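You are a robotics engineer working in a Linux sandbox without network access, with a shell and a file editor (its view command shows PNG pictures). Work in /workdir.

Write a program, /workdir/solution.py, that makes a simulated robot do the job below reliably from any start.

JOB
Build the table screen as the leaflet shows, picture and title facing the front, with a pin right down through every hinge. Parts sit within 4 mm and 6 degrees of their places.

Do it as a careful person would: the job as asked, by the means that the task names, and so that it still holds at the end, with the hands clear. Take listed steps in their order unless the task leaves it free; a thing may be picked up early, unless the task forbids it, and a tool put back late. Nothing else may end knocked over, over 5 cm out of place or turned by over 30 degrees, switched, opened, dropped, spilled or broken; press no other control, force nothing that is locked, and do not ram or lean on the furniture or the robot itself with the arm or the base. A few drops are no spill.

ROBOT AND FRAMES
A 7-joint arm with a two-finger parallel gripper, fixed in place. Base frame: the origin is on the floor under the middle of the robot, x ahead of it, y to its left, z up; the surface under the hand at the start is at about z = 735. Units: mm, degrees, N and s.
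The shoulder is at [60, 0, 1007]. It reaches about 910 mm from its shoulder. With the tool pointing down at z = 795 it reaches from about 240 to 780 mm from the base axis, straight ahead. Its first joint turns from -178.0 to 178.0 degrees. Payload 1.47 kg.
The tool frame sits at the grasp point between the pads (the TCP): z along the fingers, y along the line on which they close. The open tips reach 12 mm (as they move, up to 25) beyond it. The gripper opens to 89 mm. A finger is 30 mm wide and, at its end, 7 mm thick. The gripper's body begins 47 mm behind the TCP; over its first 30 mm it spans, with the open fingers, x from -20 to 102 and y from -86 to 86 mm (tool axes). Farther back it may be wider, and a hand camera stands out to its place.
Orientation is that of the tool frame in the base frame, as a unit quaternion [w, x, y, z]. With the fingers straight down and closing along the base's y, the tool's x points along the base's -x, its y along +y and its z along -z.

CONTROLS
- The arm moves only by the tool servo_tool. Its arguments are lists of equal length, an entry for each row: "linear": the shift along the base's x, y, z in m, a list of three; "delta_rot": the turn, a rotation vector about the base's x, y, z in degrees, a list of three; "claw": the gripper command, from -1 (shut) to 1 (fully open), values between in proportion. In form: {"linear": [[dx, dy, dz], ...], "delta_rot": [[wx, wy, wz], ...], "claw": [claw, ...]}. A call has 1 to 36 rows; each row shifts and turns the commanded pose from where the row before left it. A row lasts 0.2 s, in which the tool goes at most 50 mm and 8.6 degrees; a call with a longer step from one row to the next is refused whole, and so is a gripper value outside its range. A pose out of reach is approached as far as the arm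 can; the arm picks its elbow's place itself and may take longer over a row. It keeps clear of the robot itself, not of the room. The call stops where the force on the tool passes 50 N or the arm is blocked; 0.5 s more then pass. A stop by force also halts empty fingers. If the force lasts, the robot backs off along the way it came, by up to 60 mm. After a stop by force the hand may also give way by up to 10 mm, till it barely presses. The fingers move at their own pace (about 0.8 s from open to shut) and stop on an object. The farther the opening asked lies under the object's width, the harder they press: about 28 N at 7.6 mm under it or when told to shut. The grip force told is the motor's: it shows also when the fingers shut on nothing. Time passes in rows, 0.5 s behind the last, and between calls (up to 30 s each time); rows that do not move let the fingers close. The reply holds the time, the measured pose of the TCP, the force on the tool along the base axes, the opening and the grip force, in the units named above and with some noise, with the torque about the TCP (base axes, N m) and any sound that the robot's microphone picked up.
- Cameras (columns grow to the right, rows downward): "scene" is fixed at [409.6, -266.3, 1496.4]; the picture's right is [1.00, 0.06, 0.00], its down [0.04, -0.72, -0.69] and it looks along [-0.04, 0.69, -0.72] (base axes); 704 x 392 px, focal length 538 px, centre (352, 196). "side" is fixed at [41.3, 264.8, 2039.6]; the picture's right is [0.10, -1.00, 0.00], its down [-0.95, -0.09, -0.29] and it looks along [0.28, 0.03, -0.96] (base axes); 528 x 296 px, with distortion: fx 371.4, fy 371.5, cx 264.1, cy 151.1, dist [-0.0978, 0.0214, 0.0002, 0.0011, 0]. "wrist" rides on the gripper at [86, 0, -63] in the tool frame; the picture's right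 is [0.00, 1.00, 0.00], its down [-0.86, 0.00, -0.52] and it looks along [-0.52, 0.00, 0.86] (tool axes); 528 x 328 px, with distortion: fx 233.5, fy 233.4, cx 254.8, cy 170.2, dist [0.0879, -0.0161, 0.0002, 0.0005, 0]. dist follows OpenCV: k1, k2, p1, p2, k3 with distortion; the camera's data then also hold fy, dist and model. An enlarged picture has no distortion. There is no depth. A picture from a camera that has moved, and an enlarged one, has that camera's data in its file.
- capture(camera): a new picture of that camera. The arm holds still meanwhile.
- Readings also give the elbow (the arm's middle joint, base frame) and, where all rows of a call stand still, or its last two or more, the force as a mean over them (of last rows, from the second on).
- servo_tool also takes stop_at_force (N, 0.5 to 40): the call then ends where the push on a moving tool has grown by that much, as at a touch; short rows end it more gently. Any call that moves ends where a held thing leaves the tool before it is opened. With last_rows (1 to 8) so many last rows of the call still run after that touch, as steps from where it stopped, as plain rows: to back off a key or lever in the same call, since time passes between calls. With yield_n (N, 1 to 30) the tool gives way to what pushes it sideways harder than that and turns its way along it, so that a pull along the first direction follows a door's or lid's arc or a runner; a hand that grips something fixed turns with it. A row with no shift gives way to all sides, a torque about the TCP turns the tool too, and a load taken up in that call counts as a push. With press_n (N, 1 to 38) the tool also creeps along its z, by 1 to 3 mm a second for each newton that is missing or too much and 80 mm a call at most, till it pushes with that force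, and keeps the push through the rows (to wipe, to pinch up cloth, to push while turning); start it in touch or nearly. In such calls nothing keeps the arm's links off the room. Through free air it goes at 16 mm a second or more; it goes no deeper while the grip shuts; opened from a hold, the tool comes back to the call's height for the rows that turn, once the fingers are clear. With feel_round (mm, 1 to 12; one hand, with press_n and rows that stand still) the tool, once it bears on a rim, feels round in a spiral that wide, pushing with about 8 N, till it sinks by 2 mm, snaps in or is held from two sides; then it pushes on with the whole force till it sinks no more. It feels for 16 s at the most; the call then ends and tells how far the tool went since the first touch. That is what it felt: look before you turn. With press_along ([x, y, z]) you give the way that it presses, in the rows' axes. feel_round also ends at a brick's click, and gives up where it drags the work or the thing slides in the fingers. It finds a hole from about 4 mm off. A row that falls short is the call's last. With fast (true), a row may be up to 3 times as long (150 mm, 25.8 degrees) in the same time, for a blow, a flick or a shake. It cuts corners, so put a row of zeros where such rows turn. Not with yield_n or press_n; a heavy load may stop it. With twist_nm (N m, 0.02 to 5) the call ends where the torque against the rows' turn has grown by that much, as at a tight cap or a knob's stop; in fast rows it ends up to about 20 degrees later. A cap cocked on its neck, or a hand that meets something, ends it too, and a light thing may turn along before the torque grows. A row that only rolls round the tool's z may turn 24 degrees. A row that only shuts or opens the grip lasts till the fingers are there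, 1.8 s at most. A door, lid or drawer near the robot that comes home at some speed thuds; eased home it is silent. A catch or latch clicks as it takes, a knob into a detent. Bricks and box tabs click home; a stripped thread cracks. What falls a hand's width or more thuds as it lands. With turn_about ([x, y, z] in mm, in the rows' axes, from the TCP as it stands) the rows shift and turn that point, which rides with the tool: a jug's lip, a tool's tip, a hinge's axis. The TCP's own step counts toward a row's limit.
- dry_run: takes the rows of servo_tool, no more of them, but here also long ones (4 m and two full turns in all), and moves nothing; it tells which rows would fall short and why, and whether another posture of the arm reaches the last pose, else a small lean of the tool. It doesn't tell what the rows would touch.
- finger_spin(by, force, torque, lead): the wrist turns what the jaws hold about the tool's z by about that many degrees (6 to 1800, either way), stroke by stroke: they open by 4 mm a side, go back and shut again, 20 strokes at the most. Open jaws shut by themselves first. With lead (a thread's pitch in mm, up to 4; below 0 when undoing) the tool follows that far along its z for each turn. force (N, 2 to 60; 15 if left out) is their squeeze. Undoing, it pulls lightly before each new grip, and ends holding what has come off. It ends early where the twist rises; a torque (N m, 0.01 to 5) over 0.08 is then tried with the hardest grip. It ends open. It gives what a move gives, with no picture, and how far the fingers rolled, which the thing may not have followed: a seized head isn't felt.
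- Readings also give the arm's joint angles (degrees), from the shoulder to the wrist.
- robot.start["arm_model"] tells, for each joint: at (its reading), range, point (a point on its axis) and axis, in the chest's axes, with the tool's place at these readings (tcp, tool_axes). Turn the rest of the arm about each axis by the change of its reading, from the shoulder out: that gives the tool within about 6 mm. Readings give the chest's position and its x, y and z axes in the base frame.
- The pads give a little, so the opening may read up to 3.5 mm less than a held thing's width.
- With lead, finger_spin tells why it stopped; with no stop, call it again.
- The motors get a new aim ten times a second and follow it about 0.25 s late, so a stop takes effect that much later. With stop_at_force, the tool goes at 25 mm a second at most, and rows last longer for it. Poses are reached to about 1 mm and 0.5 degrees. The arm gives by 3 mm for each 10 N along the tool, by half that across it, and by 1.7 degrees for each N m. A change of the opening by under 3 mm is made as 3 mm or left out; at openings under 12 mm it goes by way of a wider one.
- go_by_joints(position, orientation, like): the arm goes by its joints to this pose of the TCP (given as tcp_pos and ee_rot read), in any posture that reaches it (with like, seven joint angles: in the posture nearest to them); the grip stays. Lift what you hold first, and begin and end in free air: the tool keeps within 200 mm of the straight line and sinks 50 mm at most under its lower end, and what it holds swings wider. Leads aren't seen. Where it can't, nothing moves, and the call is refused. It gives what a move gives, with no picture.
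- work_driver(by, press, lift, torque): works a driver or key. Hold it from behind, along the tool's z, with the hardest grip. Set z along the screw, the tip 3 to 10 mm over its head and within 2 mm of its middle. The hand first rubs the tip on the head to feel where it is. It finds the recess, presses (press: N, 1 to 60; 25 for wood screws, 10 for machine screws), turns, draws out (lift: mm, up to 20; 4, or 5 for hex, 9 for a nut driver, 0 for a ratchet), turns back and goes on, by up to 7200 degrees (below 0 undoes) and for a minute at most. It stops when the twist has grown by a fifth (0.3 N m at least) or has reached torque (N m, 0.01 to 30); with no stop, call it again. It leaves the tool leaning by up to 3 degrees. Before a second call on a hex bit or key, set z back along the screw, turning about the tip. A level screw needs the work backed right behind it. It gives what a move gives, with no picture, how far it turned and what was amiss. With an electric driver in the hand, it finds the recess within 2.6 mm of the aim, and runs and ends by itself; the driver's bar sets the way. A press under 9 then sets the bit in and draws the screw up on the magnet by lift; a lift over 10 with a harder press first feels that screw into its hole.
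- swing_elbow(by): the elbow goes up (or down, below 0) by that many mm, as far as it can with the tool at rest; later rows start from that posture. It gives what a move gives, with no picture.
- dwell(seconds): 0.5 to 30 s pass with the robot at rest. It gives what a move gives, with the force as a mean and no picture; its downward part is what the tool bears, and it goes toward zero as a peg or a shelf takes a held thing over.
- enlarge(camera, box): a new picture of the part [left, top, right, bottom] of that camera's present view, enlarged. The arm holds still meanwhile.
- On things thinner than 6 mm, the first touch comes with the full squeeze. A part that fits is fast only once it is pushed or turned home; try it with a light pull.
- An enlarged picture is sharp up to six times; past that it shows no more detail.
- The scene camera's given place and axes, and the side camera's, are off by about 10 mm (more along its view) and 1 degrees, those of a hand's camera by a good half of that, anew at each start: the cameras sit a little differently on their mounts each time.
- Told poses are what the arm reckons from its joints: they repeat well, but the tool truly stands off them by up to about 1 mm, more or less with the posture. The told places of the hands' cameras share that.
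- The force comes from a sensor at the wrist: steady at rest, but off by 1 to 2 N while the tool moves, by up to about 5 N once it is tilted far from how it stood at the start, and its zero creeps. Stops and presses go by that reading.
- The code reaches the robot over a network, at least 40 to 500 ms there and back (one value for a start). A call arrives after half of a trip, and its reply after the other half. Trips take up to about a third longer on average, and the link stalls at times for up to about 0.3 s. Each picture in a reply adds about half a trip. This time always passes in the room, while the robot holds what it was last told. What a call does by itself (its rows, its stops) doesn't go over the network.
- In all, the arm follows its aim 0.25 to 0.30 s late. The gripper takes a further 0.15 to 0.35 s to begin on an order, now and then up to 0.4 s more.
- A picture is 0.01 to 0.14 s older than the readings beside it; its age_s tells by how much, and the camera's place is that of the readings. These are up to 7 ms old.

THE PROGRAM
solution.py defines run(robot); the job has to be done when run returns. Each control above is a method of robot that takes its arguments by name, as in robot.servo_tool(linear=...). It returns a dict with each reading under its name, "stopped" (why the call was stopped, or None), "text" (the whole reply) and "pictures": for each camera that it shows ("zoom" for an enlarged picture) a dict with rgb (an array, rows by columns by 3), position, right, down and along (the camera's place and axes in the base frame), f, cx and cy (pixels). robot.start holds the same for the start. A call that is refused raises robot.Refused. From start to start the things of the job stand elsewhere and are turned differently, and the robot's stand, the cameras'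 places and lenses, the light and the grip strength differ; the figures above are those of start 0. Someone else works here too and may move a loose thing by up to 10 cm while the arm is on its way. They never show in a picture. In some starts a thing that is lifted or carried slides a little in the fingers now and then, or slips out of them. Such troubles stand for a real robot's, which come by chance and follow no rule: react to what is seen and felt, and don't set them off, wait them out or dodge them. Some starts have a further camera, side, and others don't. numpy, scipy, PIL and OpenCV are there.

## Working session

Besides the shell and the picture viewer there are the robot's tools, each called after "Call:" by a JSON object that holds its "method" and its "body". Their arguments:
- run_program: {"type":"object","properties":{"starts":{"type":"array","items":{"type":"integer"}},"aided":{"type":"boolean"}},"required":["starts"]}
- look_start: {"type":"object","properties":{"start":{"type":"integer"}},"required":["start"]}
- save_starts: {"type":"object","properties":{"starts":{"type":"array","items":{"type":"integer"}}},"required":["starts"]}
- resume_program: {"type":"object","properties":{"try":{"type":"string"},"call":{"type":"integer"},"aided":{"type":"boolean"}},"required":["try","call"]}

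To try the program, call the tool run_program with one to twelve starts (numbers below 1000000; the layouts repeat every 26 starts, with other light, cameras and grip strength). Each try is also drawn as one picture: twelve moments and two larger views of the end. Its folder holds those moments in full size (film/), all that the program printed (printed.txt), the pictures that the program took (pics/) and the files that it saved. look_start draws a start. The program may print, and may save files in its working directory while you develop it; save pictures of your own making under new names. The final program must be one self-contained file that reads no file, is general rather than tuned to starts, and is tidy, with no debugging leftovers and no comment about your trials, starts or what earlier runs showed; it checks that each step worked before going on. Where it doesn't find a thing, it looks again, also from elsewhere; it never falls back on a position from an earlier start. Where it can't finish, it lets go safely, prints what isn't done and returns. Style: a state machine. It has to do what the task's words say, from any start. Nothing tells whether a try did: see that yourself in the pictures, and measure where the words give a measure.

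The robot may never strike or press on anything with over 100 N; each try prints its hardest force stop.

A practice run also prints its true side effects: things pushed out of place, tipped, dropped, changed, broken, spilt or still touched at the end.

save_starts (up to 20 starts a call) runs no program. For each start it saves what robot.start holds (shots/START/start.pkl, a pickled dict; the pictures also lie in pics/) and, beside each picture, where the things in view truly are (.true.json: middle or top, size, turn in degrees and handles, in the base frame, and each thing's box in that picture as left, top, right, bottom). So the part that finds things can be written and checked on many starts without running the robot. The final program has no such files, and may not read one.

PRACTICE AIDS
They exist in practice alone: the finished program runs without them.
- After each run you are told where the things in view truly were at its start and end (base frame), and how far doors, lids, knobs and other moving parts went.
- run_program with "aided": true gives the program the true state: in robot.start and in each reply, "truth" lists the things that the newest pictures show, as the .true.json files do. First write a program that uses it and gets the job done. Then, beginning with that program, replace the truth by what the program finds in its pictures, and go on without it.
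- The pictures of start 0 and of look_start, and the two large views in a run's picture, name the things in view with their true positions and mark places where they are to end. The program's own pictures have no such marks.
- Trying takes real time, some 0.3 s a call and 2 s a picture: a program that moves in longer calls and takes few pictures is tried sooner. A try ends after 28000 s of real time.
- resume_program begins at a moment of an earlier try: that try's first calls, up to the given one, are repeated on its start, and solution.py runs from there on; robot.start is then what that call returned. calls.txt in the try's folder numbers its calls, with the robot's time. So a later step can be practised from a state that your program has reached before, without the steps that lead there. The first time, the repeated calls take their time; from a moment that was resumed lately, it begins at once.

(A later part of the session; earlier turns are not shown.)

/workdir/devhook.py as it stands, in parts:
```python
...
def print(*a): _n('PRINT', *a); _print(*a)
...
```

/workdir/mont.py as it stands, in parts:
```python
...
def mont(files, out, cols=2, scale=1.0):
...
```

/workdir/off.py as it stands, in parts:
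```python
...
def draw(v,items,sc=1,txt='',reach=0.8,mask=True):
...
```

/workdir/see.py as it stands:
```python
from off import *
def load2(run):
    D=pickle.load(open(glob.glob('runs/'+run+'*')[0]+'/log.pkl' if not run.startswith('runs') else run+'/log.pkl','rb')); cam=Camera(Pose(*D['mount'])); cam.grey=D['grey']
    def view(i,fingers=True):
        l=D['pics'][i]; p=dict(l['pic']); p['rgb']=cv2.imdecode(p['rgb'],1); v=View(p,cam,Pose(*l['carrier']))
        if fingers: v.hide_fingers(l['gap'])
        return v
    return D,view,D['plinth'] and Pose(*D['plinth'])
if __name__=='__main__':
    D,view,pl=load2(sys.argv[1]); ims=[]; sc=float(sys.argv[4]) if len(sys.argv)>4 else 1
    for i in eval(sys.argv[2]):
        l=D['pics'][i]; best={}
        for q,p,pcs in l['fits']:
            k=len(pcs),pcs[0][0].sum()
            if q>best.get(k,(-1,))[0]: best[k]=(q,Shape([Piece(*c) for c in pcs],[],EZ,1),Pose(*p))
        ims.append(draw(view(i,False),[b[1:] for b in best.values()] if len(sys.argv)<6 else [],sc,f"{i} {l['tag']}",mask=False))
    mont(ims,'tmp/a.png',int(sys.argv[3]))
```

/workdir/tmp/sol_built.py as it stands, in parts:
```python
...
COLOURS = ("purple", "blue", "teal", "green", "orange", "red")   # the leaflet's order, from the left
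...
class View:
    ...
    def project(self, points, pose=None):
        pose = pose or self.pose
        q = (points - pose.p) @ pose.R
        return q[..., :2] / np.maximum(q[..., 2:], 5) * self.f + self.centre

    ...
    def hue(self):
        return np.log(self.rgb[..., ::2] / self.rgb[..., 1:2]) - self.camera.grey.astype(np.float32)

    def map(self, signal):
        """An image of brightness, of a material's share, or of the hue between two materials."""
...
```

View /workdir/tmp/a.png

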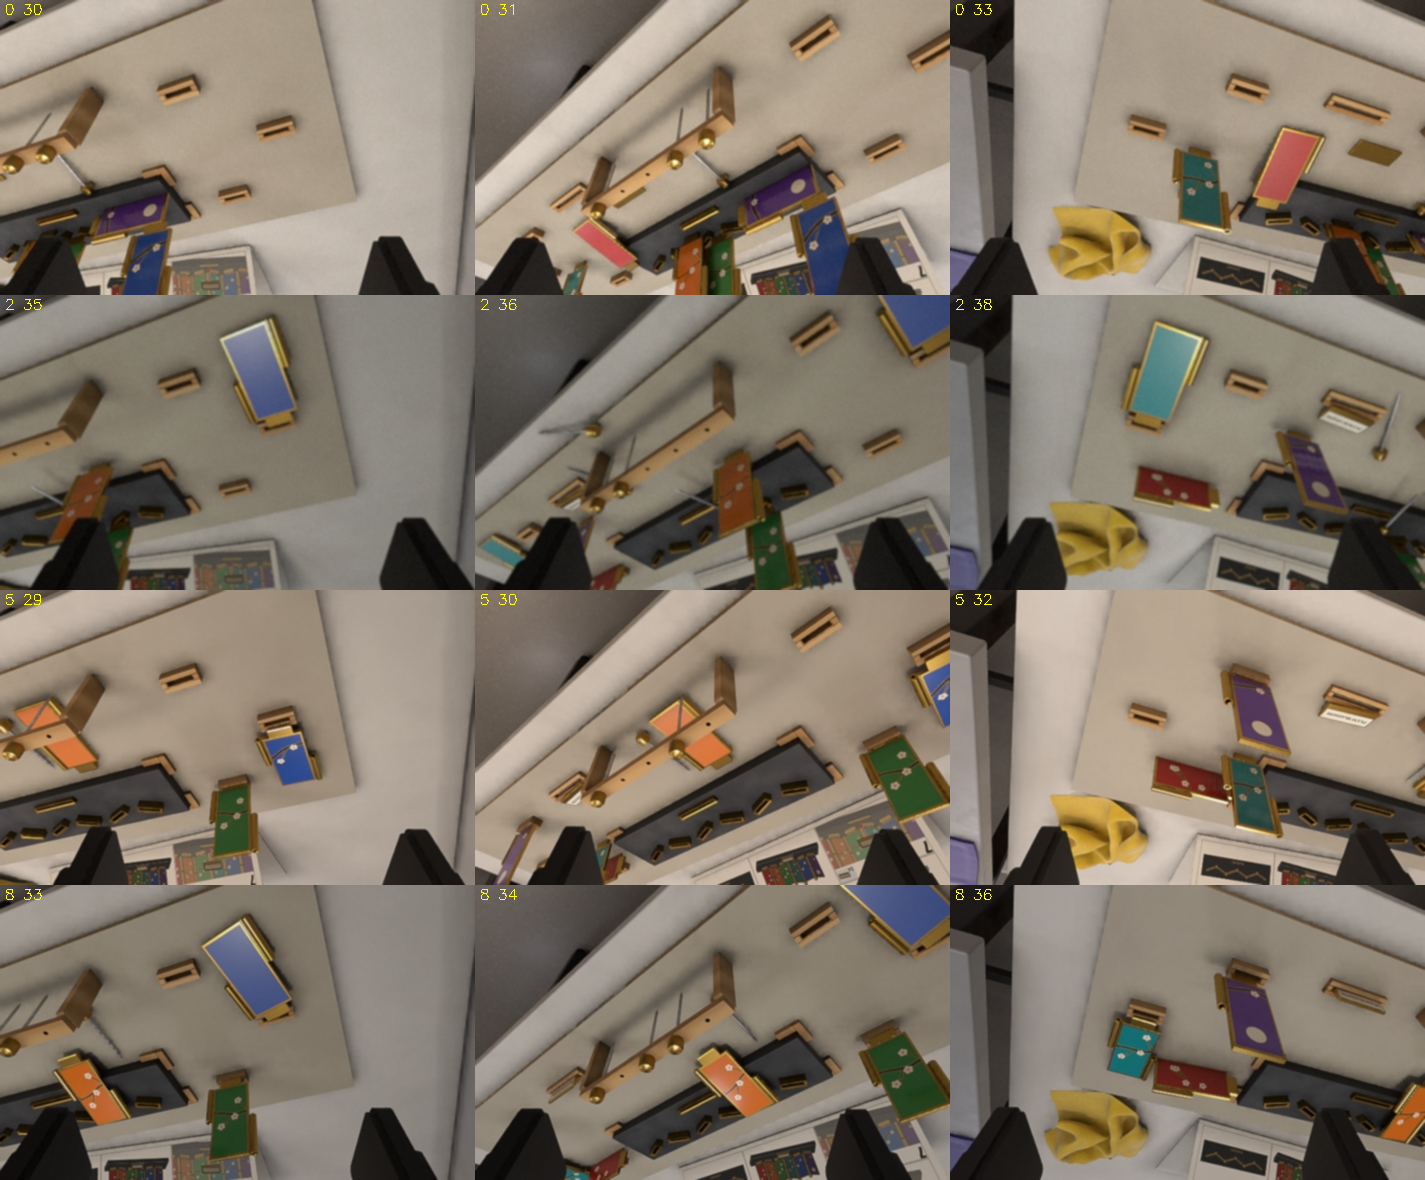

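```bash
cd /workdir && python3 - <<'E'
from see import *
np.set_printoptions(precision=2)
ims=[]
for s in (0,2,5,8):
    D,view,pl=load2(f'020_start{s}')
    for i,l in enumerate(D['pics']):
        if 'thing' not in l: continue
        t=l['thing']; v=view(i); n=t['name'].split()[0]
        if n in COLOURS:
            u=v.project(np.array(t['centre'],float)).astype(int); sl=np.s_[u[1]-25:u[1]+25,u[0]-25:u[0]+25]
            print(s,i,n,t['tilt'],np.median(v.hue()[sl].reshape(-1,2),0),'%.2f'%v.map(n)[sl].mean(),end=' | ')
        if n in ('hinge','title') or (s==2 and n=='blue'): ims.append(draw(v,[],0.6,f'{s} {i}',mask=False))
mont(ims,'tmp/a.png',5)
E
```

```text
0 38 purple 90 [0.28 0.26] 0.53 | 0 39 purple 90 [0.24 0.02] 0.36 | 0 40 red 104 [ 1.01 -0.09] 1.00 | 0 41 red 104 [ 0.63 -0.06] 0.98 | 2 43 blue 96 [-0.33  0.55] 1.00 | 2 44 blue 96 [-0.15  0.37] 0.99 | 2 45 teal 96 [-0.56 -0.  ] 1.00 | 2 46 teal 96 [-0.43  0.01] 1.00 | 2 47 red 90 [ 0.2  -0.29] 0.02 | 2 48 red 90 [ 0.46 -0.21] 0.49 | 5 37 blue 96 [-0.43  0.62] 0.86 | 5 38 blue 96 [-0.33  0.56] 0.87 | 5 39 orange 90 [ 0.62 -0.81] 0.99 | 5 40 orange 90 [ 0.58 -0.64] 0.97 | 5 41 red 90 [ 0.12 -0.13] 0.02 | 5 42 red 90 [ 0.42 -0.16] 0.50 | 8 41 blue 97 [-0.31  0.54] 1.00 | 8 42 blue 97 [-0.14  0.37] 0.99 | 8 43 teal 96 [-0.59  0.01] 0.73 | 8 44 teal 96 [-1.02  0.03] 0.73 | 8 45 orange 75 [ 0.67 -1.16] 0.75 | 8 46 orange 75 [ 0.62 -0.79] 0.75 | 8 47 red 90 [ 0.14 -0.18] 0.00 | 8 48 red 90 [ 0.52 -0.3 ] 0.49 | 
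```

View /workdir/tmp/a.png

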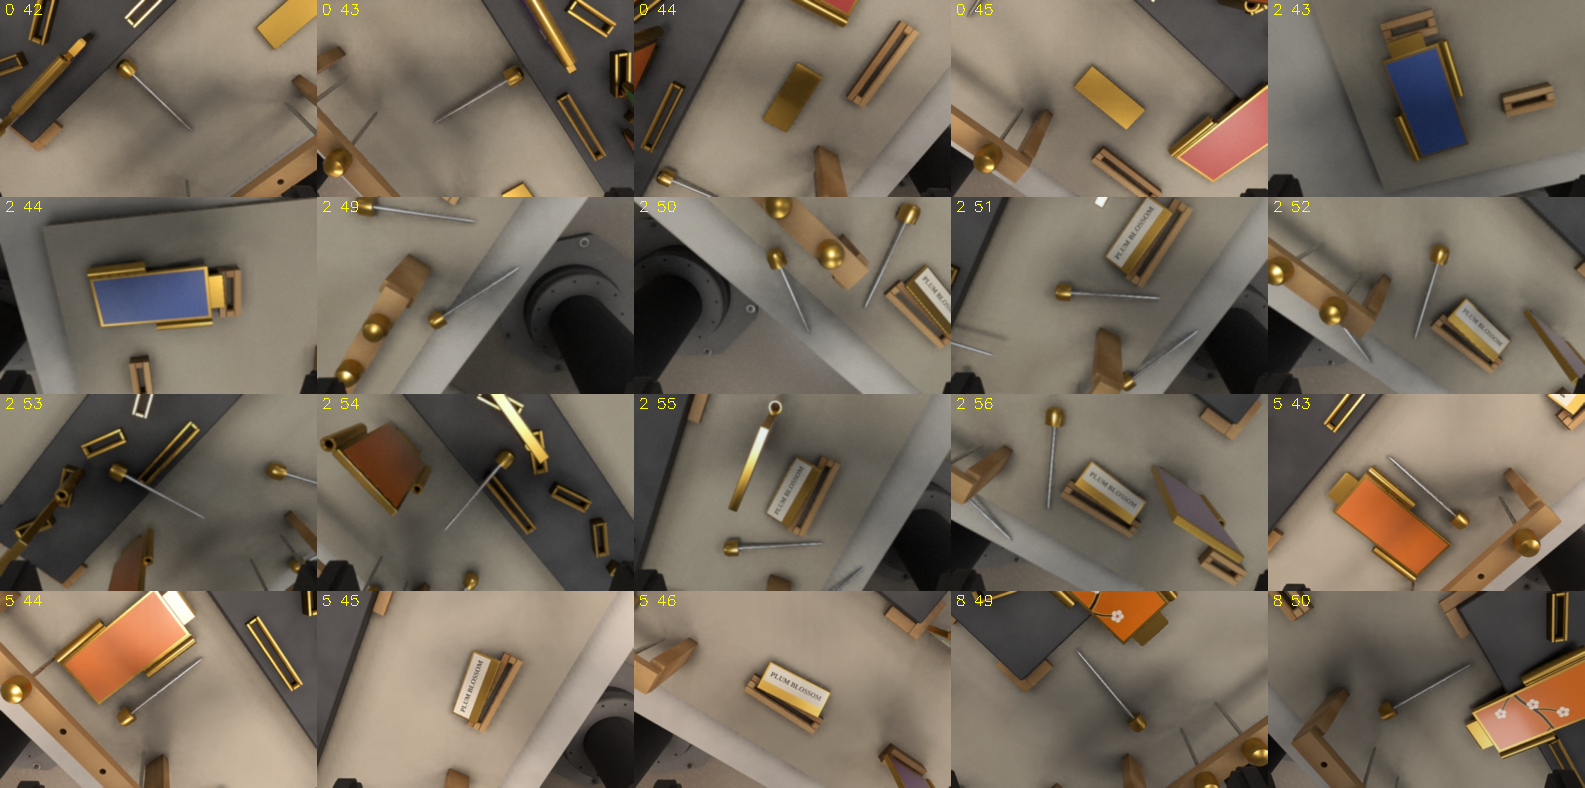

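```bash
cd /workdir && wc -l src/*.py && cat src/10_geometry.py src/20_shapes.py
```

```text
   80 src/10_geometry.py
  136 src/20_shapes.py
  253 src/30_vision.py
  141 src/40_arm.py
   75 src/50_parts.py
  345 src/60_job.py
 1030 total
"""Builds the table screen: six leaves into the plinth, five hinge pins, the title plate.

Lengths are in mm and angles in degrees.  Every part has a frame with x along its width,
y toward its back and z up.  The hand camera is calibrated on the plinth, and all places
come from fitting the parts' shapes to its pictures.
"""
from dataclasses import dataclass, field

import cv2
import numpy as np
from scipy.optimize import least_squares
from scipy.spatial.transform import Rotation

EX, EY, EZ = np.eye(3)


# ---------------------------------------------------------------- geometry

def turn(vector):
    return Rotation.from_rotvec(np.asarray(vector, float), degrees=True).as_matrix()


def turn_vector(matrix):
    return Rotation.from_matrix(matrix).as_rotvec(degrees=True)


def unit(v):
    return v / np.maximum(np.linalg.norm(v, axis=-1, keepdims=True), 1e-9)


def heading(v):
    return float(np.degrees(np.arctan2(v[1], v[0])))


def toward(angle):
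    return turn(angle * EZ) @ EX


def wrap(angle):
    return (angle + 180) % 360 - 180


def grid(*axes):
    return np.stack(np.meshgrid(*axes, indexing="ij"), -1).reshape(-1, len(axes)).astype(float)


def span(reach, step):
    return np.arange(-round(reach / step), round(reach / step) + 1) * float(step)


class Pose:
    """A rigid placement.  Calling it maps points out of its own frame."""

    def __init__(self, p=(0, 0, 0), R=np.eye(3)):
        self.p, self.R = np.array(p, float), np.array(R, float)

    def __call__(self, points):
        return np.asarray(points, float) @ self.R.T + self.p

    def __matmul__(self, other):
        return Pose(self(other.p), self.R @ other.R)

    def inverse(self):
        return Pose(-self.R.T @ self.p, self.R.T)

    def shifted(self, by):
        return Pose(self.p + by, self.R)

    def nudged(self, step, pivot=np.zeros(3)):
        """Shifted by step[:3] and turned by step[3:] about pivot, all in its own frame."""
        R = turn(step[3:])
        return self @ Pose(step[:3] + pivot - R @ pivot, R)

    @property
    def yaw(self):
        return heading(self.R[:, 0])

    @property
    def tilt(self):
        return float(np.degrees(np.arccos(np.clip(self.R[2, 2], -1, 1))))
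# ---------------------------------------------------------------- the parts

COLOURS = ("purple", "blue", "teal", "green", "orange", "red")   # the leaflet's order, from the left

# Hue of each material as (log R/G, log B/G), with the slate of the plinth as grey.
HUES = {
    "purple": [(0.25, 0.39), (0.22, 0.18)], "blue": [(-0.15, 0.41), (-0.02, 0.3)],
    "teal": [(-0.45, -0.03), (-0.25, -0.09)], "green": [(-0.42, -0.53), (-0.25, -0.5)],
    "orange": [(0.55, -0.56), (0.62, -0.94)], "red": [(0.75, -0.16), (0.5, -0.15)],
    "brass": [(0.25, -0.86), (0.22, -0.7)], "wood": [(0.24, -0.39), (0.3, -0.45)],
    "grey": [(0.05, -0.11), (0.0, 0.02)],
}

# The plinth's frame lies in the plane of the sockets' rims; the other frames are at the
# foot of a leaf or of the title, and under the head of a pin.
BOARD_LEVEL = -30.0
SOCKET_DEPTH, TITLE_SOCKET_DEPTH = 12.0, 7.0
LEAF_HEIGHT, KNUCKLE_X, KNUCKLE_SPLIT = 112.0, 28.0, 62.0
PIN_SHAFT, PIN_HEAD, PIN_RACK_HEIGHT = 79.0, 13.0, 82.0
SOCKETS = [Pose(((i - 2.5) * 50.75, 12, 0), turn((25 if i % 2 else -25) * EZ)) for i in range(6)]
TITLE_SOCKET = Pose((0, -33, -5))
LEAF_SEATS = [socket.shifted(-SOCKET_DEPTH * EZ) for socket in SOCKETS]
PIN_SEATS = [Pose(seat((-KNUCKLE_X, 0, LEAF_HEIGHT))) for seat in LEAF_SEATS[1:]]
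TITLE_SEAT = TITLE_SOCKET.shifted(-TITLE_SOCKET_DEPTH * EZ)


@dataclass
class Piece:
    """A convex set of points whose outline shows as a fall of `signal`; without one it only hides others."""
    points: np.ndarray
    signal: object
    facing: np.ndarray = None   # given for a flat mark, which shows from that side only


@dataclass
class Probe:
    """Points at which `signal` is high (weight above 0) or low (below 0)."""
    points: np.ndarray
    signal: str
    weight: float
    facing: np.ndarray = None


@dataclass
class Shape:
    pieces: list
    probes: list
    middle: np.ndarray
    radius: float
    flat: bool = False          # hard to tell when seen edge on


def rod(x, *profile):
    """A body of revolution about the upright through (x, 0), from (radius, z) pairs."""
    a = np.radians(np.arange(0, 360, 10))
    return np.vstack([np.c_[x + r * np.cos(a), r * np.sin(a), np.full(len(a), z)] for r, z in profile])


def border(half_x, half_y, step):
    """Points round a level rectangle."""
    xs, ys = (np.linspace(-h, h, max(2, int(2 * h / step) + 1)) for h in (half_x, half_y))
    return np.vstack([grid(xs, [-half_y, half_y], [0]), grid([-half_x, half_x], ys, [0])])


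def plinth_shape():
    rims = [(socket, 17.1, 5.64) for socket in SOCKETS] + [(TITLE_SOCKET, 33.1, 5.1)]
    slab = -13 * EZ
    return Shape(
        [Piece(at(grid([-x, x], [-y, y], [0])), "light", EZ) for at, x, y in rims],
        [Probe(border(178, 54, 25) + slab, "light", 1), Probe(border(163, 41, 25) + slab, "light", -1),
         Probe(np.vstack([at(border(x - 1, y - 1, 8)) for at, x, y in rims]), "light", 1),
         Probe(np.vstack([at(border(x + 5, y + 5, 10)) for at, x, y in rims[:6]]), "light", -1)],
        np.zeros(3), 180)


def leaf_shape(colour):
    metal = ("brass", "grey")
    pieces = [Piece(grid([-22.9, 22.9], [-2.5, 2.5], [13, LEAF_HEIGHT]), metal),
              Piece(grid([-21, 21], [-4, 4], [0, 13]), None)]
    ring = np.vstack([grid([-26, 26], [0], np.linspace(20, 105, 6)), grid([-15, 0, 15], [0], [6, 118])])
    probes = [Probe(ring, colour, -1)]
    for side in (-1, 1):
        pieces.append(Piece(grid([-21.2, 21.2], [2.5 * side], [15.5, 110]), (colour, "brass"), side * EY))
        probes.append(Probe(grid([-18, 0, 18], [2.5 * side], np.linspace(20, 105, 6)), colour, 1, side * EY))
    upper, lower = (KNUCKLE_SPLIT + 1, LEAF_HEIGHT), (13, KNUCKLE_SPLIT)
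    for x, (low, top), spare, there in ((-KNUCKLE_X, upper, lower, colour != COLOURS[0]),
                                        (KNUCKLE_X, lower, upper, colour != COLOURS[-1])):
        if there:
            pieces += [Piece(rod(x, (3.9, low), (3.9, top)), metal), Piece(rod(x, (2.1, top - 1.1)), "dark", EZ)]
        probes += [Probe(grid([x * 1.04], [0], np.linspace(low + 6, top - 6, 5)), "brass", 0.2 if there else -0.1),
                   Probe(grid([x * 1.04], [0], np.linspace(spare[0] + 12, spare[1] - 12, 4)), "brass", -0.1)]
    return Shape(pieces, probes, 62 * EZ, 62, flat=True)


def held_leaf_shape(colour):
    """What tells the place of a leaf that is seen edge on from its right: its lower end, bore and upper corner."""
    glint = np.vstack([grid([22], [-2.4, 2.4], [LEAF_HEIGHT + 0.15]), grid([23.1], [-2.4, 2.4], [LEAF_HEIGHT - 0.65])])
    pieces = [Piece(glint, "light", unit(EX + EZ))]
    if colour == COLOURS[-1]:
        pieces += [Piece(grid([20, 22.9], [-2.5, 2.5], [13, 20]), ("brass", "grey")),
                   Piece(grid([0, 22.9], [-2.6, 2.6], [19, 100]), None)]
    else:
        pieces += [Piece(rod(KNUCKLE_X, (3.9, 13), (3.9, 16)), ("brass", "grey")),
                   Piece(rod(KNUCKLE_X, (4, 18), (4, KNUCKLE_SPLIT)), None),
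                   Piece(rod(KNUCKLE_X, (2.1, KNUCKLE_SPLIT - 1.1)), "dark", EZ)]
    return Shape(pieces, [], 62 * EZ, 62)


def pin_shape():
    head = rod(0, (7.4, 0), (7.4, 8), (6.9, 10.6), (5.9, 12.3), (3, PIN_HEAD))
    return Shape(
        [Piece(head, ("brass", "grey"))],
        [Probe(rod(0, (5, 3), (5, 9))[::4], "brass", 1), Probe(rod(0, (14, 6))[::2], "brass", -1)],
        6 * EZ, 12)


def title_shape(held=False):
    metal = ("brass", "grey")
    xs = np.linspace(-24, 24, 7)
    pieces = [Piece(grid([-29.7, 29.7], [-2, 2], [0 if held else 9, 24.7]), metal),
              Piece(grid([-28, 28], [-2], [8, 23.4]), metal[::-1], -EY)]
    if not held:
        pieces.append(Piece(grid([-31, 31], [-3, 3], [0, 9]), None))
    ring = np.vstack([grid(xs, [0], [33]), grid([-42, 42], [0], [4, 14, 24]), grid(xs, [-13, 13], [0])])
    probes = [Probe(grid(np.linspace(-28, 28, 15), [0], [24.7]), metal, 0.7),
              Probe(ring, metal, -0.7), Probe(ring, "wood", -0.7)]
    for side in (-1, 1):
        holder = grid(np.linspace(-34, 34, 11), [7 * side], [3, 7])
        probes += [Probe(holder, "wood", 0.7, side * EY), Probe(holder, metal, -0.6 * side, side * EY),
                   Probe(grid(xs, [2 * side], [14, 19]), metal, 0.6 * side, side * EY)]
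    return Shape(pieces, probes, 16 * EZ, 34, flat=True)


PLINTH, PIN, TITLE = plinth_shape(), pin_shape(), title_shape()
SLAB = Shape([], [Probe(border(158, 33, 25), "shade", 1), Probe(grid(span(175, 25), [-62, 62], [0]), "shade", -1),
                  Probe(grid([-188, 188], span(40, 20), [0]), "shade", -0.5)], np.zeros(3), 180)
```

```bash
cd /workdir && cat src/30_vision.py src/40_arm.py
```

```text
# ---------------------------------------------------------------- vision

def told_pose(picture):
    axes = np.array([picture["right"], picture["down"], picture["along"]], float).T
    return Pose(picture["position"], Rotation.from_matrix(axes).as_matrix())


def finger_reach(gap):
    """How far the finger tips stand beyond the TCP at this opening."""
    return float(np.interp(gap, (30, 60, 89), (25, 20, 12)))


class Camera:
    """What is known of a camera: its pose on its carrier and the hue that grey has in it."""

    def __init__(self, mount):
        self.mount, self.grey = mount, np.zeros(2)


class View:
    """One picture.  `carrier` is the pose of what the camera is mounted on."""

    def __init__(self, picture, camera, carrier=Pose()):
        self.camera, self.carrier = camera, carrier
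        self.f, self.centre = picture["f"], np.array([picture["cx"], picture["cy"]], float)
        rgb = np.ascontiguousarray(picture["rgb"])
        if picture.get("dist") is not None:
            matrix = np.array([[self.f, 0, self.centre[0]], [0, self.f, self.centre[1]], [0, 0, 1]])
            maps = cv2.initUndistortRectifyMap(matrix, np.array(picture["dist"], float), None, matrix,
                                               rgb.shape[1::-1], cv2.CV_32FC1)
            rgb = cv2.remap(rgb, *maps, cv2.INTER_LINEAR, borderMode=cv2.BORDER_REPLICATE)
        self.rgb = cv2.GaussianBlur(rgb.astype(np.float32), (0, 0), 0.8) + 5
        self.maps = {}
        self.clear = np.zeros(rgb.shape[:2], np.uint8)
        self.clear[2:-2, 2:-2] = 1

    @property
    def pose(self):
        return self.carrier @ self.camera.mount

    def project(self, points, pose=None):
        pose = pose or self.pose
        q = (points - pose.p) @ pose.R
        return q[..., :2] / np.maximum(q[..., 2:], 5) * self.f + self.centre

    def on_level(self, pixels, z):
        """Where the rays through these pixels meet the level z."""
        rays = np.c_[(pixels - self.centre) / self.f, np.ones(len(pixels))] @ self.pose.R.T
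        return self.pose.p + rays * ((z - self.pose.p[2]) / np.minimum(rays[:, 2], -0.05))[:, None]

    def paint(self, image, points, value):
        hull = cv2.convexHull(self.project(points).clip(-3e4, 3e4).round().astype(np.int32))
        cv2.fillConvexPoly(image, hull, value)

    def hide(self, points):
        self.paint(self.clear, points, 0)

    def hide_shape(self, shape, pose):
        for piece in shape.pieces:
            if piece.facing is None:
                self.hide(pose(piece.points))

    def hide_fingers(self, gap):
        for side in (-1, 1):
            for back, outer in ((-0.5, 9), (13, 17), (30, 30)):
                self.hide(self.carrier(grid([-15.5, 15.5], side * (gap / 2 + np.array([0.3, outer])),
                                            [-30, finger_reach(gap) - back])))

    def read(self, image, pixels):
        x = np.clip(pixels[..., 0] + 0.5, 0, image.shape[1] - 1).astype(np.intp)
        y = np.clip(pixels[..., 1] + 0.5, 0, image.shape[0] - 1).astype(np.intp)
        return image[y, x]

    def hue(self):
        return np.log(self.rgb[..., ::2] / self.rgb[..., 1:2]) - self.camera.grey.astype(np.float32)

    def map(self, signal):
        """An image of brightness, of a material's share, or of the hue between two materials."""
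        if signal not in self.maps:
            if signal in ("light", "dark", "shade"):
                light = np.log(0.6 * self.rgb[..., 0] + 0.4 * self.rgb[..., 1])
                below = np.percentile(light, 75) - light
                self.maps.update(light=light, dark=-light, shade=np.clip(below / 0.3 - 1.2, 0, 1))
            elif signal in HUES:
                hue = self.hue()
                gaps = np.array([np.minimum(*(((hue - np.float32(h)) ** 2).sum(-1) for h in hues))
                                 for hues in HUES.values()])
                shares = np.exp((gaps.min(0) - gaps) / 0.025)
                self.maps.update(zip(HUES, shares / shares.sum(0)))
            else:
                way = np.subtract(HUES[signal[0]][0], HUES[signal[1]][0])
                self.maps[signal] = self.hue() @ np.float32(way / (way @ way))
        return self.maps[signal]


def likeness(shape, views, places, axes):
    """How well the pictures agree with the shape at each of many poses; about 1 at best."""
    total, weight = np.zeros(len(places)), np.full(len(places), 0.1)
    axes = np.broadcast_to(axes, (len(places), 3, 3))
    for view in views:
        sight = np.einsum("ni,nij->nj", unit(view.pose.p - places - axes @ shape.middle), axes)
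        score, shown = 0, 1
        for probe in shape.probes:
            pixels = view.project(places[:, None] + probe.points @ axes.transpose(0, 2, 1))
            clear = view.read(view.clear, pixels)
            count = clear.sum(1, dtype=float)
            mean = (view.read(view.map(probe.signal), pixels) * clear).sum(1) / np.maximum(count, 1)
            score = score + probe.weight * mean * (1 if probe.facing is None else sight @ probe.facing > 0)
            if abs(probe.weight) >= 0.7:
                shown = np.minimum(shown, count / len(probe.points))
        trust = np.clip(2.5 * shown - 1, 0, 1) * (np.clip(4 * abs(sight[:, 1]) - 0.2, 0, 1) if shape.flat else 1)
        total, weight = total + trust * score, weight + trust
    return total / weight


def candidates(shape, views, spots, attitudes, count, apart):
    """The best distinct (likeness, pose) pairs with the shape's middle at one of `spots`."""
    if not len(spots):
        return []
    scores = np.array([likeness(shape, views, spots - R @ shape.middle, R) for R in attitudes])
    best, found = scores.max(0), []
    while len(found) < count and best.max() > 0.1:
        k = best.argmax()
        R = attitudes[scores[:, k].argmax()]
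        found.append((best[k], Pose(spots[k] - R @ shape.middle, R)))
        best[np.linalg.norm(spots - spots[k], axis=1) < apart] = 0
    return found


def settle(shape, views, pose, spread):
    """Climbs to the likest pose nearby.  `spread` is the doubt in the shape's six freedoms."""
    random = np.random.default_rng(0)
    spread = np.array(spread, float) + 1e-3
    mean, cover = np.zeros(6), np.diag(spread ** 2)
    for _ in range(9):
        steps = random.multivariate_normal(mean, cover, 700)
        axes = pose.R @ turn(steps[:, 3:])
        scores = likeness(shape, views, pose(shape.middle + steps[:, :3]) - axes @ shape.middle, axes)
        best = steps[np.argsort(scores - 0.002 * ((steps / spread) ** 2).sum(1))[-50:]]
        mean, cover = best.mean(0), 0.2 * cover + 0.8 * np.cov(best.T)
    pose = pose.nudged(mean, shape.middle)
    return float(likeness(shape, views, pose.p[None], pose.R)[0]), pose


def outline(piece, pose, view):
    """Points of the piece, in its own frame, along its outline, with the outward normals in the picture."""
    pixels = view.project(pose(piece.points))
    a = cv2.convexHull(pixels.astype(np.float32), returnPoints=False)[:, 0]
    b = np.roll(a, -1)
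    sides = pixels[b] - pixels[a]
    ends = np.r_[0, np.cumsum(np.linalg.norm(sides, axis=1))]
    count = int(np.clip(ends[-1] / 4, 24, 120))
    at = np.interp((np.arange(count) + 0.5) / count * ends[-1], ends, np.arange(len(ends)))
    k, share = at.astype(int), at[:, None] % 1
    return piece.points[a[k]] * (1 - share) + piece.points[b[k]] * share, unit(sides[k, ::-1] * (1, -1))


@dataclass
class Edges:
    """Points of a shape with the places and normals of the edges found for them in one view."""
    view: View
    points: np.ndarray
    pixels: np.ndarray
    normals: np.ndarray
    sought: int

    def misses(self, pose, camera=None):
        return ((self.view.project(pose(self.points), camera) - self.pixels) * self.normals).sum(1)


def along_lines(image, pixels, normals, steps):
    lines = (pixels[:, None] + steps[:, None] * normals[:, None]).astype(np.float32)
    return cv2.remap(image, lines, None, cv2.INTER_LINEAR, borderMode=cv2.BORDER_REPLICATE)


def sharpened(view, pixels, normals):
    """Moves edge points to where the colour changes fastest between what lies on either side."""
    steps = span(3, 0.5)
    colours = along_lines(view.rgb, pixels, normals, steps)
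    change = np.gradient(np.einsum("nsc,nc->ns", colours, colours[:, -1] - colours[:, 0]), axis=1)
    weights = np.maximum(change, 0) ** 3 * np.exp(-steps ** 2 / 8)
    return pixels + normals * (weights @ steps / (weights.sum(1) + 1e-6))[:, None]


def find_edges(shape, pose, view, reach):
    """Looks for the shape's edges up to `reach` mm from where the pose puts them."""
    solid = np.zeros_like(view.clear)
    for piece in shape.pieces:
        if piece.facing is None:
            view.paint(solid, pose(piece.points), 1)
    eye, rows, sought = pose.inverse()(view.pose.p), [np.zeros((0, 7))], 0
    for piece in shape.pieces:
        sight = eye - piece.points.mean(0)
        if piece.signal is None or (piece.facing is not None and unit(sight) @ piece.facing < 0.1):
            continue
        points, normals = outline(piece, pose, view)
        pixels = view.project(pose(points))
        shown = view.read(view.clear, pixels + 2 * normals) & view.read(view.clear, pixels)
        if piece.facing is None:
            shown &= 1 - view.read(solid, pixels + 3 * normals)
        steps = span(reach * view.f / np.linalg.norm(sight) + 1.5, 0.75)
        fall = -np.gradient(along_lines(view.map(piece.signal), pixels, normals, steps), steps, axis=1)
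        fall *= along_lines(view.clear, pixels, normals, steps) * (1 - 0.5 * (steps / steps[-1]) ** 2)
        pixels = sharpened(view, pixels + steps[fall.argmax(1), None] * normals, normals)
        rows.append(np.c_[points, pixels, normals][(shown > 0) & (fall.max(1) > 0.04)])
        sought += int(shown.sum())
    rows = np.vstack(rows)
    return Edges(view, rows[:, :3], rows[:, 3:5], rows[:, 5:], sought)


def softened(misses):
    """Residuals whose squares grow only slowly beyond a pixel, so that stray edges do no harm."""
    return np.sign(misses) * np.sqrt(np.log1p(misses ** 2))


def fit(shape, views, pose, spread, reaches=(3, 1.5, 0.8), pivot=np.zeros(3)):
    """Aligns the shape's edges with the pictures.  Gives the share of edges that agree, and the pose."""
    spread, step = np.array(spread, float), np.zeros(6)
    for reach in reaches:
        found = [find_edges(shape, pose.nudged(step, pivot), view, reach) for view in views]
        scale = max(1.0, reach)

        def residuals(x):
            at = pose.nudged(x, pivot)
            return np.concatenate([softened(edges.misses(at) / scale) for edges in found] + [x / spread])
        step = least_squares(residuals, step, x_scale=spread, max_nfev=25).x
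    pose = pose.nudged(step, pivot)
    agreeing = sum((abs(edges.misses(pose)) < 1.5).sum() for edges in found)
    return agreeing / max(20, sum(edges.sought for edges in found)), pose


def calibrate(camera, sightings):
    """Finds the camera's true mount and the plinth's pose from (view, apparent pose) pairs."""
    told, first = camera.mount, sightings[0][1]
    start, x = Pose(first.p, turn(first.yaw * EZ)), np.zeros(10)
    found = [find_edges(PLINTH, pose, view, 0.8) for view, pose in sightings]

    def poses(x):
        return told.nudged(x[:6]), start.nudged(np.r_[x[6:9], 0, 0, x[9]])

    def misses(x):
        mount, plinth = poses(x)
        return np.concatenate([edges.misses(plinth, edges.view.carrier @ mount) for edges in found])
    for scale in (30, 3, 1, 1):
        x = least_squares(lambda x: np.r_[softened(misses(x) / scale), x[:3] / 50, x[3:6] / 5], x).x
        camera.mount, plinth = poses(x)
        if scale < 30:
            found = [find_edges(PLINTH, plinth, view, 0.8) for view, _ in sightings]
    slate = plinth(grid(span(140, 4), [-20, -15, 34, 39], [-13]))
    hues = [view.read(view.hue(), view.project(slate))[view.read(view.clear, view.project(slate)) > 0]
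            for view, _ in sightings]
    camera.grey = camera.grey + np.median(np.vstack(hues), axis=0)
    return (abs(misses(x)) < 1.5).sum() / sum(edges.sought for edges in found), plinth
# ---------------------------------------------------------------- the arm

DOWN = np.diag([1.0, -1.0, -1.0])
SHOULDER = np.array([60.0, 0.0, 1007.0])
FULL_GAP = 88.8
SURFACE = 735.0         # about the height of the table
HIGH = SURFACE + 330    # at this height the hand clears everything on it


class Trouble(Exception):
    """A step did not go as planned."""


def tool_axes(yaw, lean=0.0):
    """Fingers down with the camera on the side `yaw`; the hand leans toward that side by `lean`."""
    return turn(yaw * EZ) @ DOWN @ turn(-lean * EY)


def tool_yaw(R):
    _, _, z, w = Rotation.from_matrix(R @ DOWN).as_quat()
    return wrap(2 * np.degrees(np.arctan2(z, w)))


def in_reach(pose):
    wrist = pose((0, 0, -246.8)) - SHOULDER
    return np.hypot(np.hypot(*wrist[:2]) - 76, wrist[2]) < 638


def drawn_in(pose):
    """The pose, brought toward the robot as far as it takes to reach it."""
    for _ in range(100):
        if in_reach(pose):
            break
        pose = pose.shifted(-4 * toward(heading(pose.p - SHOULDER)))
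    return pose


def at_level(pose, z):
    return pose.shifted(max(0.0, z - pose.p[2]) * EZ)


class Arm:
    def __init__(self, robot):
        self.robot = robot
        self.note(robot.start)
        self.aim, self.opening = self.pose, FULL_GAP
        self.lens = robot.start["pictures"]["wrist"]
        self.told_mount = self.pose.inverse() @ told_pose(self.lens)
        self.camera = Camera(self.told_mount)

    def note(self, reply):
        w, x, y, z = reply["ee_rot"]
        self.pose = Pose(reply["tcp_pos"], Rotation.from_quat([x, y, z, w]).as_matrix())
        self.gap, self.joints = reply["finger_gap"], reply["joint angles"]
        return reply

    def rows(self, shifts, turns, **options):
        claw = [float(np.clip(2 * self.opening / FULL_GAP - 1, -1, 1))] * len(shifts)
        return self.note(self.robot.servo_tool(linear=(np.array(shifts) / 1000).tolist(),
                                               delta_rot=np.array(turns).tolist(), claw=claw, **options))["stopped"]

    def grip(self, opening, rest=2):
        self.opening = opening
        self.rows(np.zeros((rest, 3)), np.zeros((rest, 3)))

    def move(self, target, step=40.0, touch=None, spin=None):
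        """Goes straight to the pose.  With `touch` (N) it ends at a contact, and tells whether it met one."""
        start, first, last = self.aim, tool_yaw(self.aim.R), tool_yaw(target.R)
        spin = wrap(last - first) if spin is None else spin
        leans = [turn_vector(tool_axes(yaw).T @ pose.R) for yaw, pose in ((first, start), (last, target))]
        size = max(np.linalg.norm(target.p - start.p) / step, (abs(spin) + np.linalg.norm(leans[1] - leans[0])) / 8)
        share = np.linspace(0, 1, int(size if touch else 1.5 * size) + 2)
        if not touch:
            share = np.r_[share ** 2 * (3 - 2 * share), 1]
        axes = [tool_axes(first + spin * s) @ turn(leans[0] + s * (leans[1] - leans[0])) for s in share]
        shifts = np.outer(np.diff(share), target.p - start.p)
        turns = [turn_vector(b @ a.T) for a, b in zip(axes, axes[1:])]
        for k in range(0, len(shifts), 36):
            stopped = self.rows(shifts[k:k + 36], turns[k:k + 36], **({"stop_at_force": touch} if touch else {}))
            if stopped:
                self.aim = self.pose
                if touch:
                    return True
                raise Trouble(stopped)
        off, twist = self.pose.p - target.p, turn_vector(self.pose.R @ target.R.T)
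        if np.linalg.norm(off) > 5 or np.linalg.norm(twist) > 2.5:
            self.aim = self.pose
            raise Trouble("the arm fell short of its aim")
        self.aim = target if touch else Pose(target.p + off / 2, turn(twist / 2) @ target.R)
        return False

    def rise(self, level, step=40.0):
        if self.aim.p[2] < level - 2:
            self.move(drawn_in(at_level(self.aim, level)), step)

    def travel(self, target, level, step=40.0, bound_for=None):
        """Goes to above the pose at a safe level, turning the way that keeps the wrist in its range."""
        self.rise(level, step)
        above = drawn_in(at_level(target, level))
        now = heading(self.aim.p - SHOULDER) - self.joints[6]
        now += wrap(tool_yaw(self.aim.R) - now)
        middle = heading((above.p if bound_for is None else (above.p + bound_for) / 2) - SHOULDER)
        self.move(above, step, spin=middle + wrap(tool_yaw(above.R) - middle) - now)

    @property
    def twisted(self):
        """Near the end of the wrist's range the servo lets the elbow drift round."""
        return abs(self.joints[2]) > 45

    def untwist(self):
        """Brings the arm back to a plain posture, high above the table."""
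        try:
            self.rise(HIGH)
        except Trouble:
            self.note(self.robot.swing_elbow(by=150))
            self.aim = self.pose
            self.rise(HIGH)
        bearing, roll = heading(self.aim.p - SHOULDER), float(np.clip(self.joints[6], -90, 90))
        target = Pose(SHOULDER * (1, 1, 0) + 420 * toward(bearing) + HIGH * EZ, tool_axes(bearing - roll))
        x, y, z, w = Rotation.from_matrix(target.R).as_quat().tolist()
        self.note(self.robot.go_by_joints(position=target.p.tolist(), orientation=[w, x, y, z],
                                          like=[bearing, 0, 0, 100, 0, 80, roll]))
        self.aim = self.pose

    def stance(self, point, yaw, lean, distance):
        """The tool's pose from which the hand camera looks at the point."""
        R = tool_axes(yaw, lean)
        return Pose(point - R @ self.camera.mount((0, 0, distance)), R)

    def look(self, point, radius, fingers=True):
        """A picture from the hand, enlarged to what lies within `radius` of the point."""
        q = (self.pose @ self.camera.mount).inverse()(point)
        size = np.array(self.lens["rgb"].shape[1::-1]) / 2
        half = size * np.clip(self.lens["f"] * radius / max(q[2], 1) / size[1], 1 / 5, 1)
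        centre = np.clip(q[:2] / max(q[2], 1) * self.lens["f"] + (self.lens["cx"], self.lens["cy"]), half, 2 * size - half)
        box = np.r_[centre - half, centre + half].round().astype(int).tolist()
        picture = self.robot.enlarge(camera="wrist", box=box)["pictures"]["zoom"]
        view = View(picture, self.camera, Pose(self.pose.p, told_pose(picture).R @ self.told_mount.R.T))
        if fingers:
            view.hide_fingers(self.gap)
        return view
```

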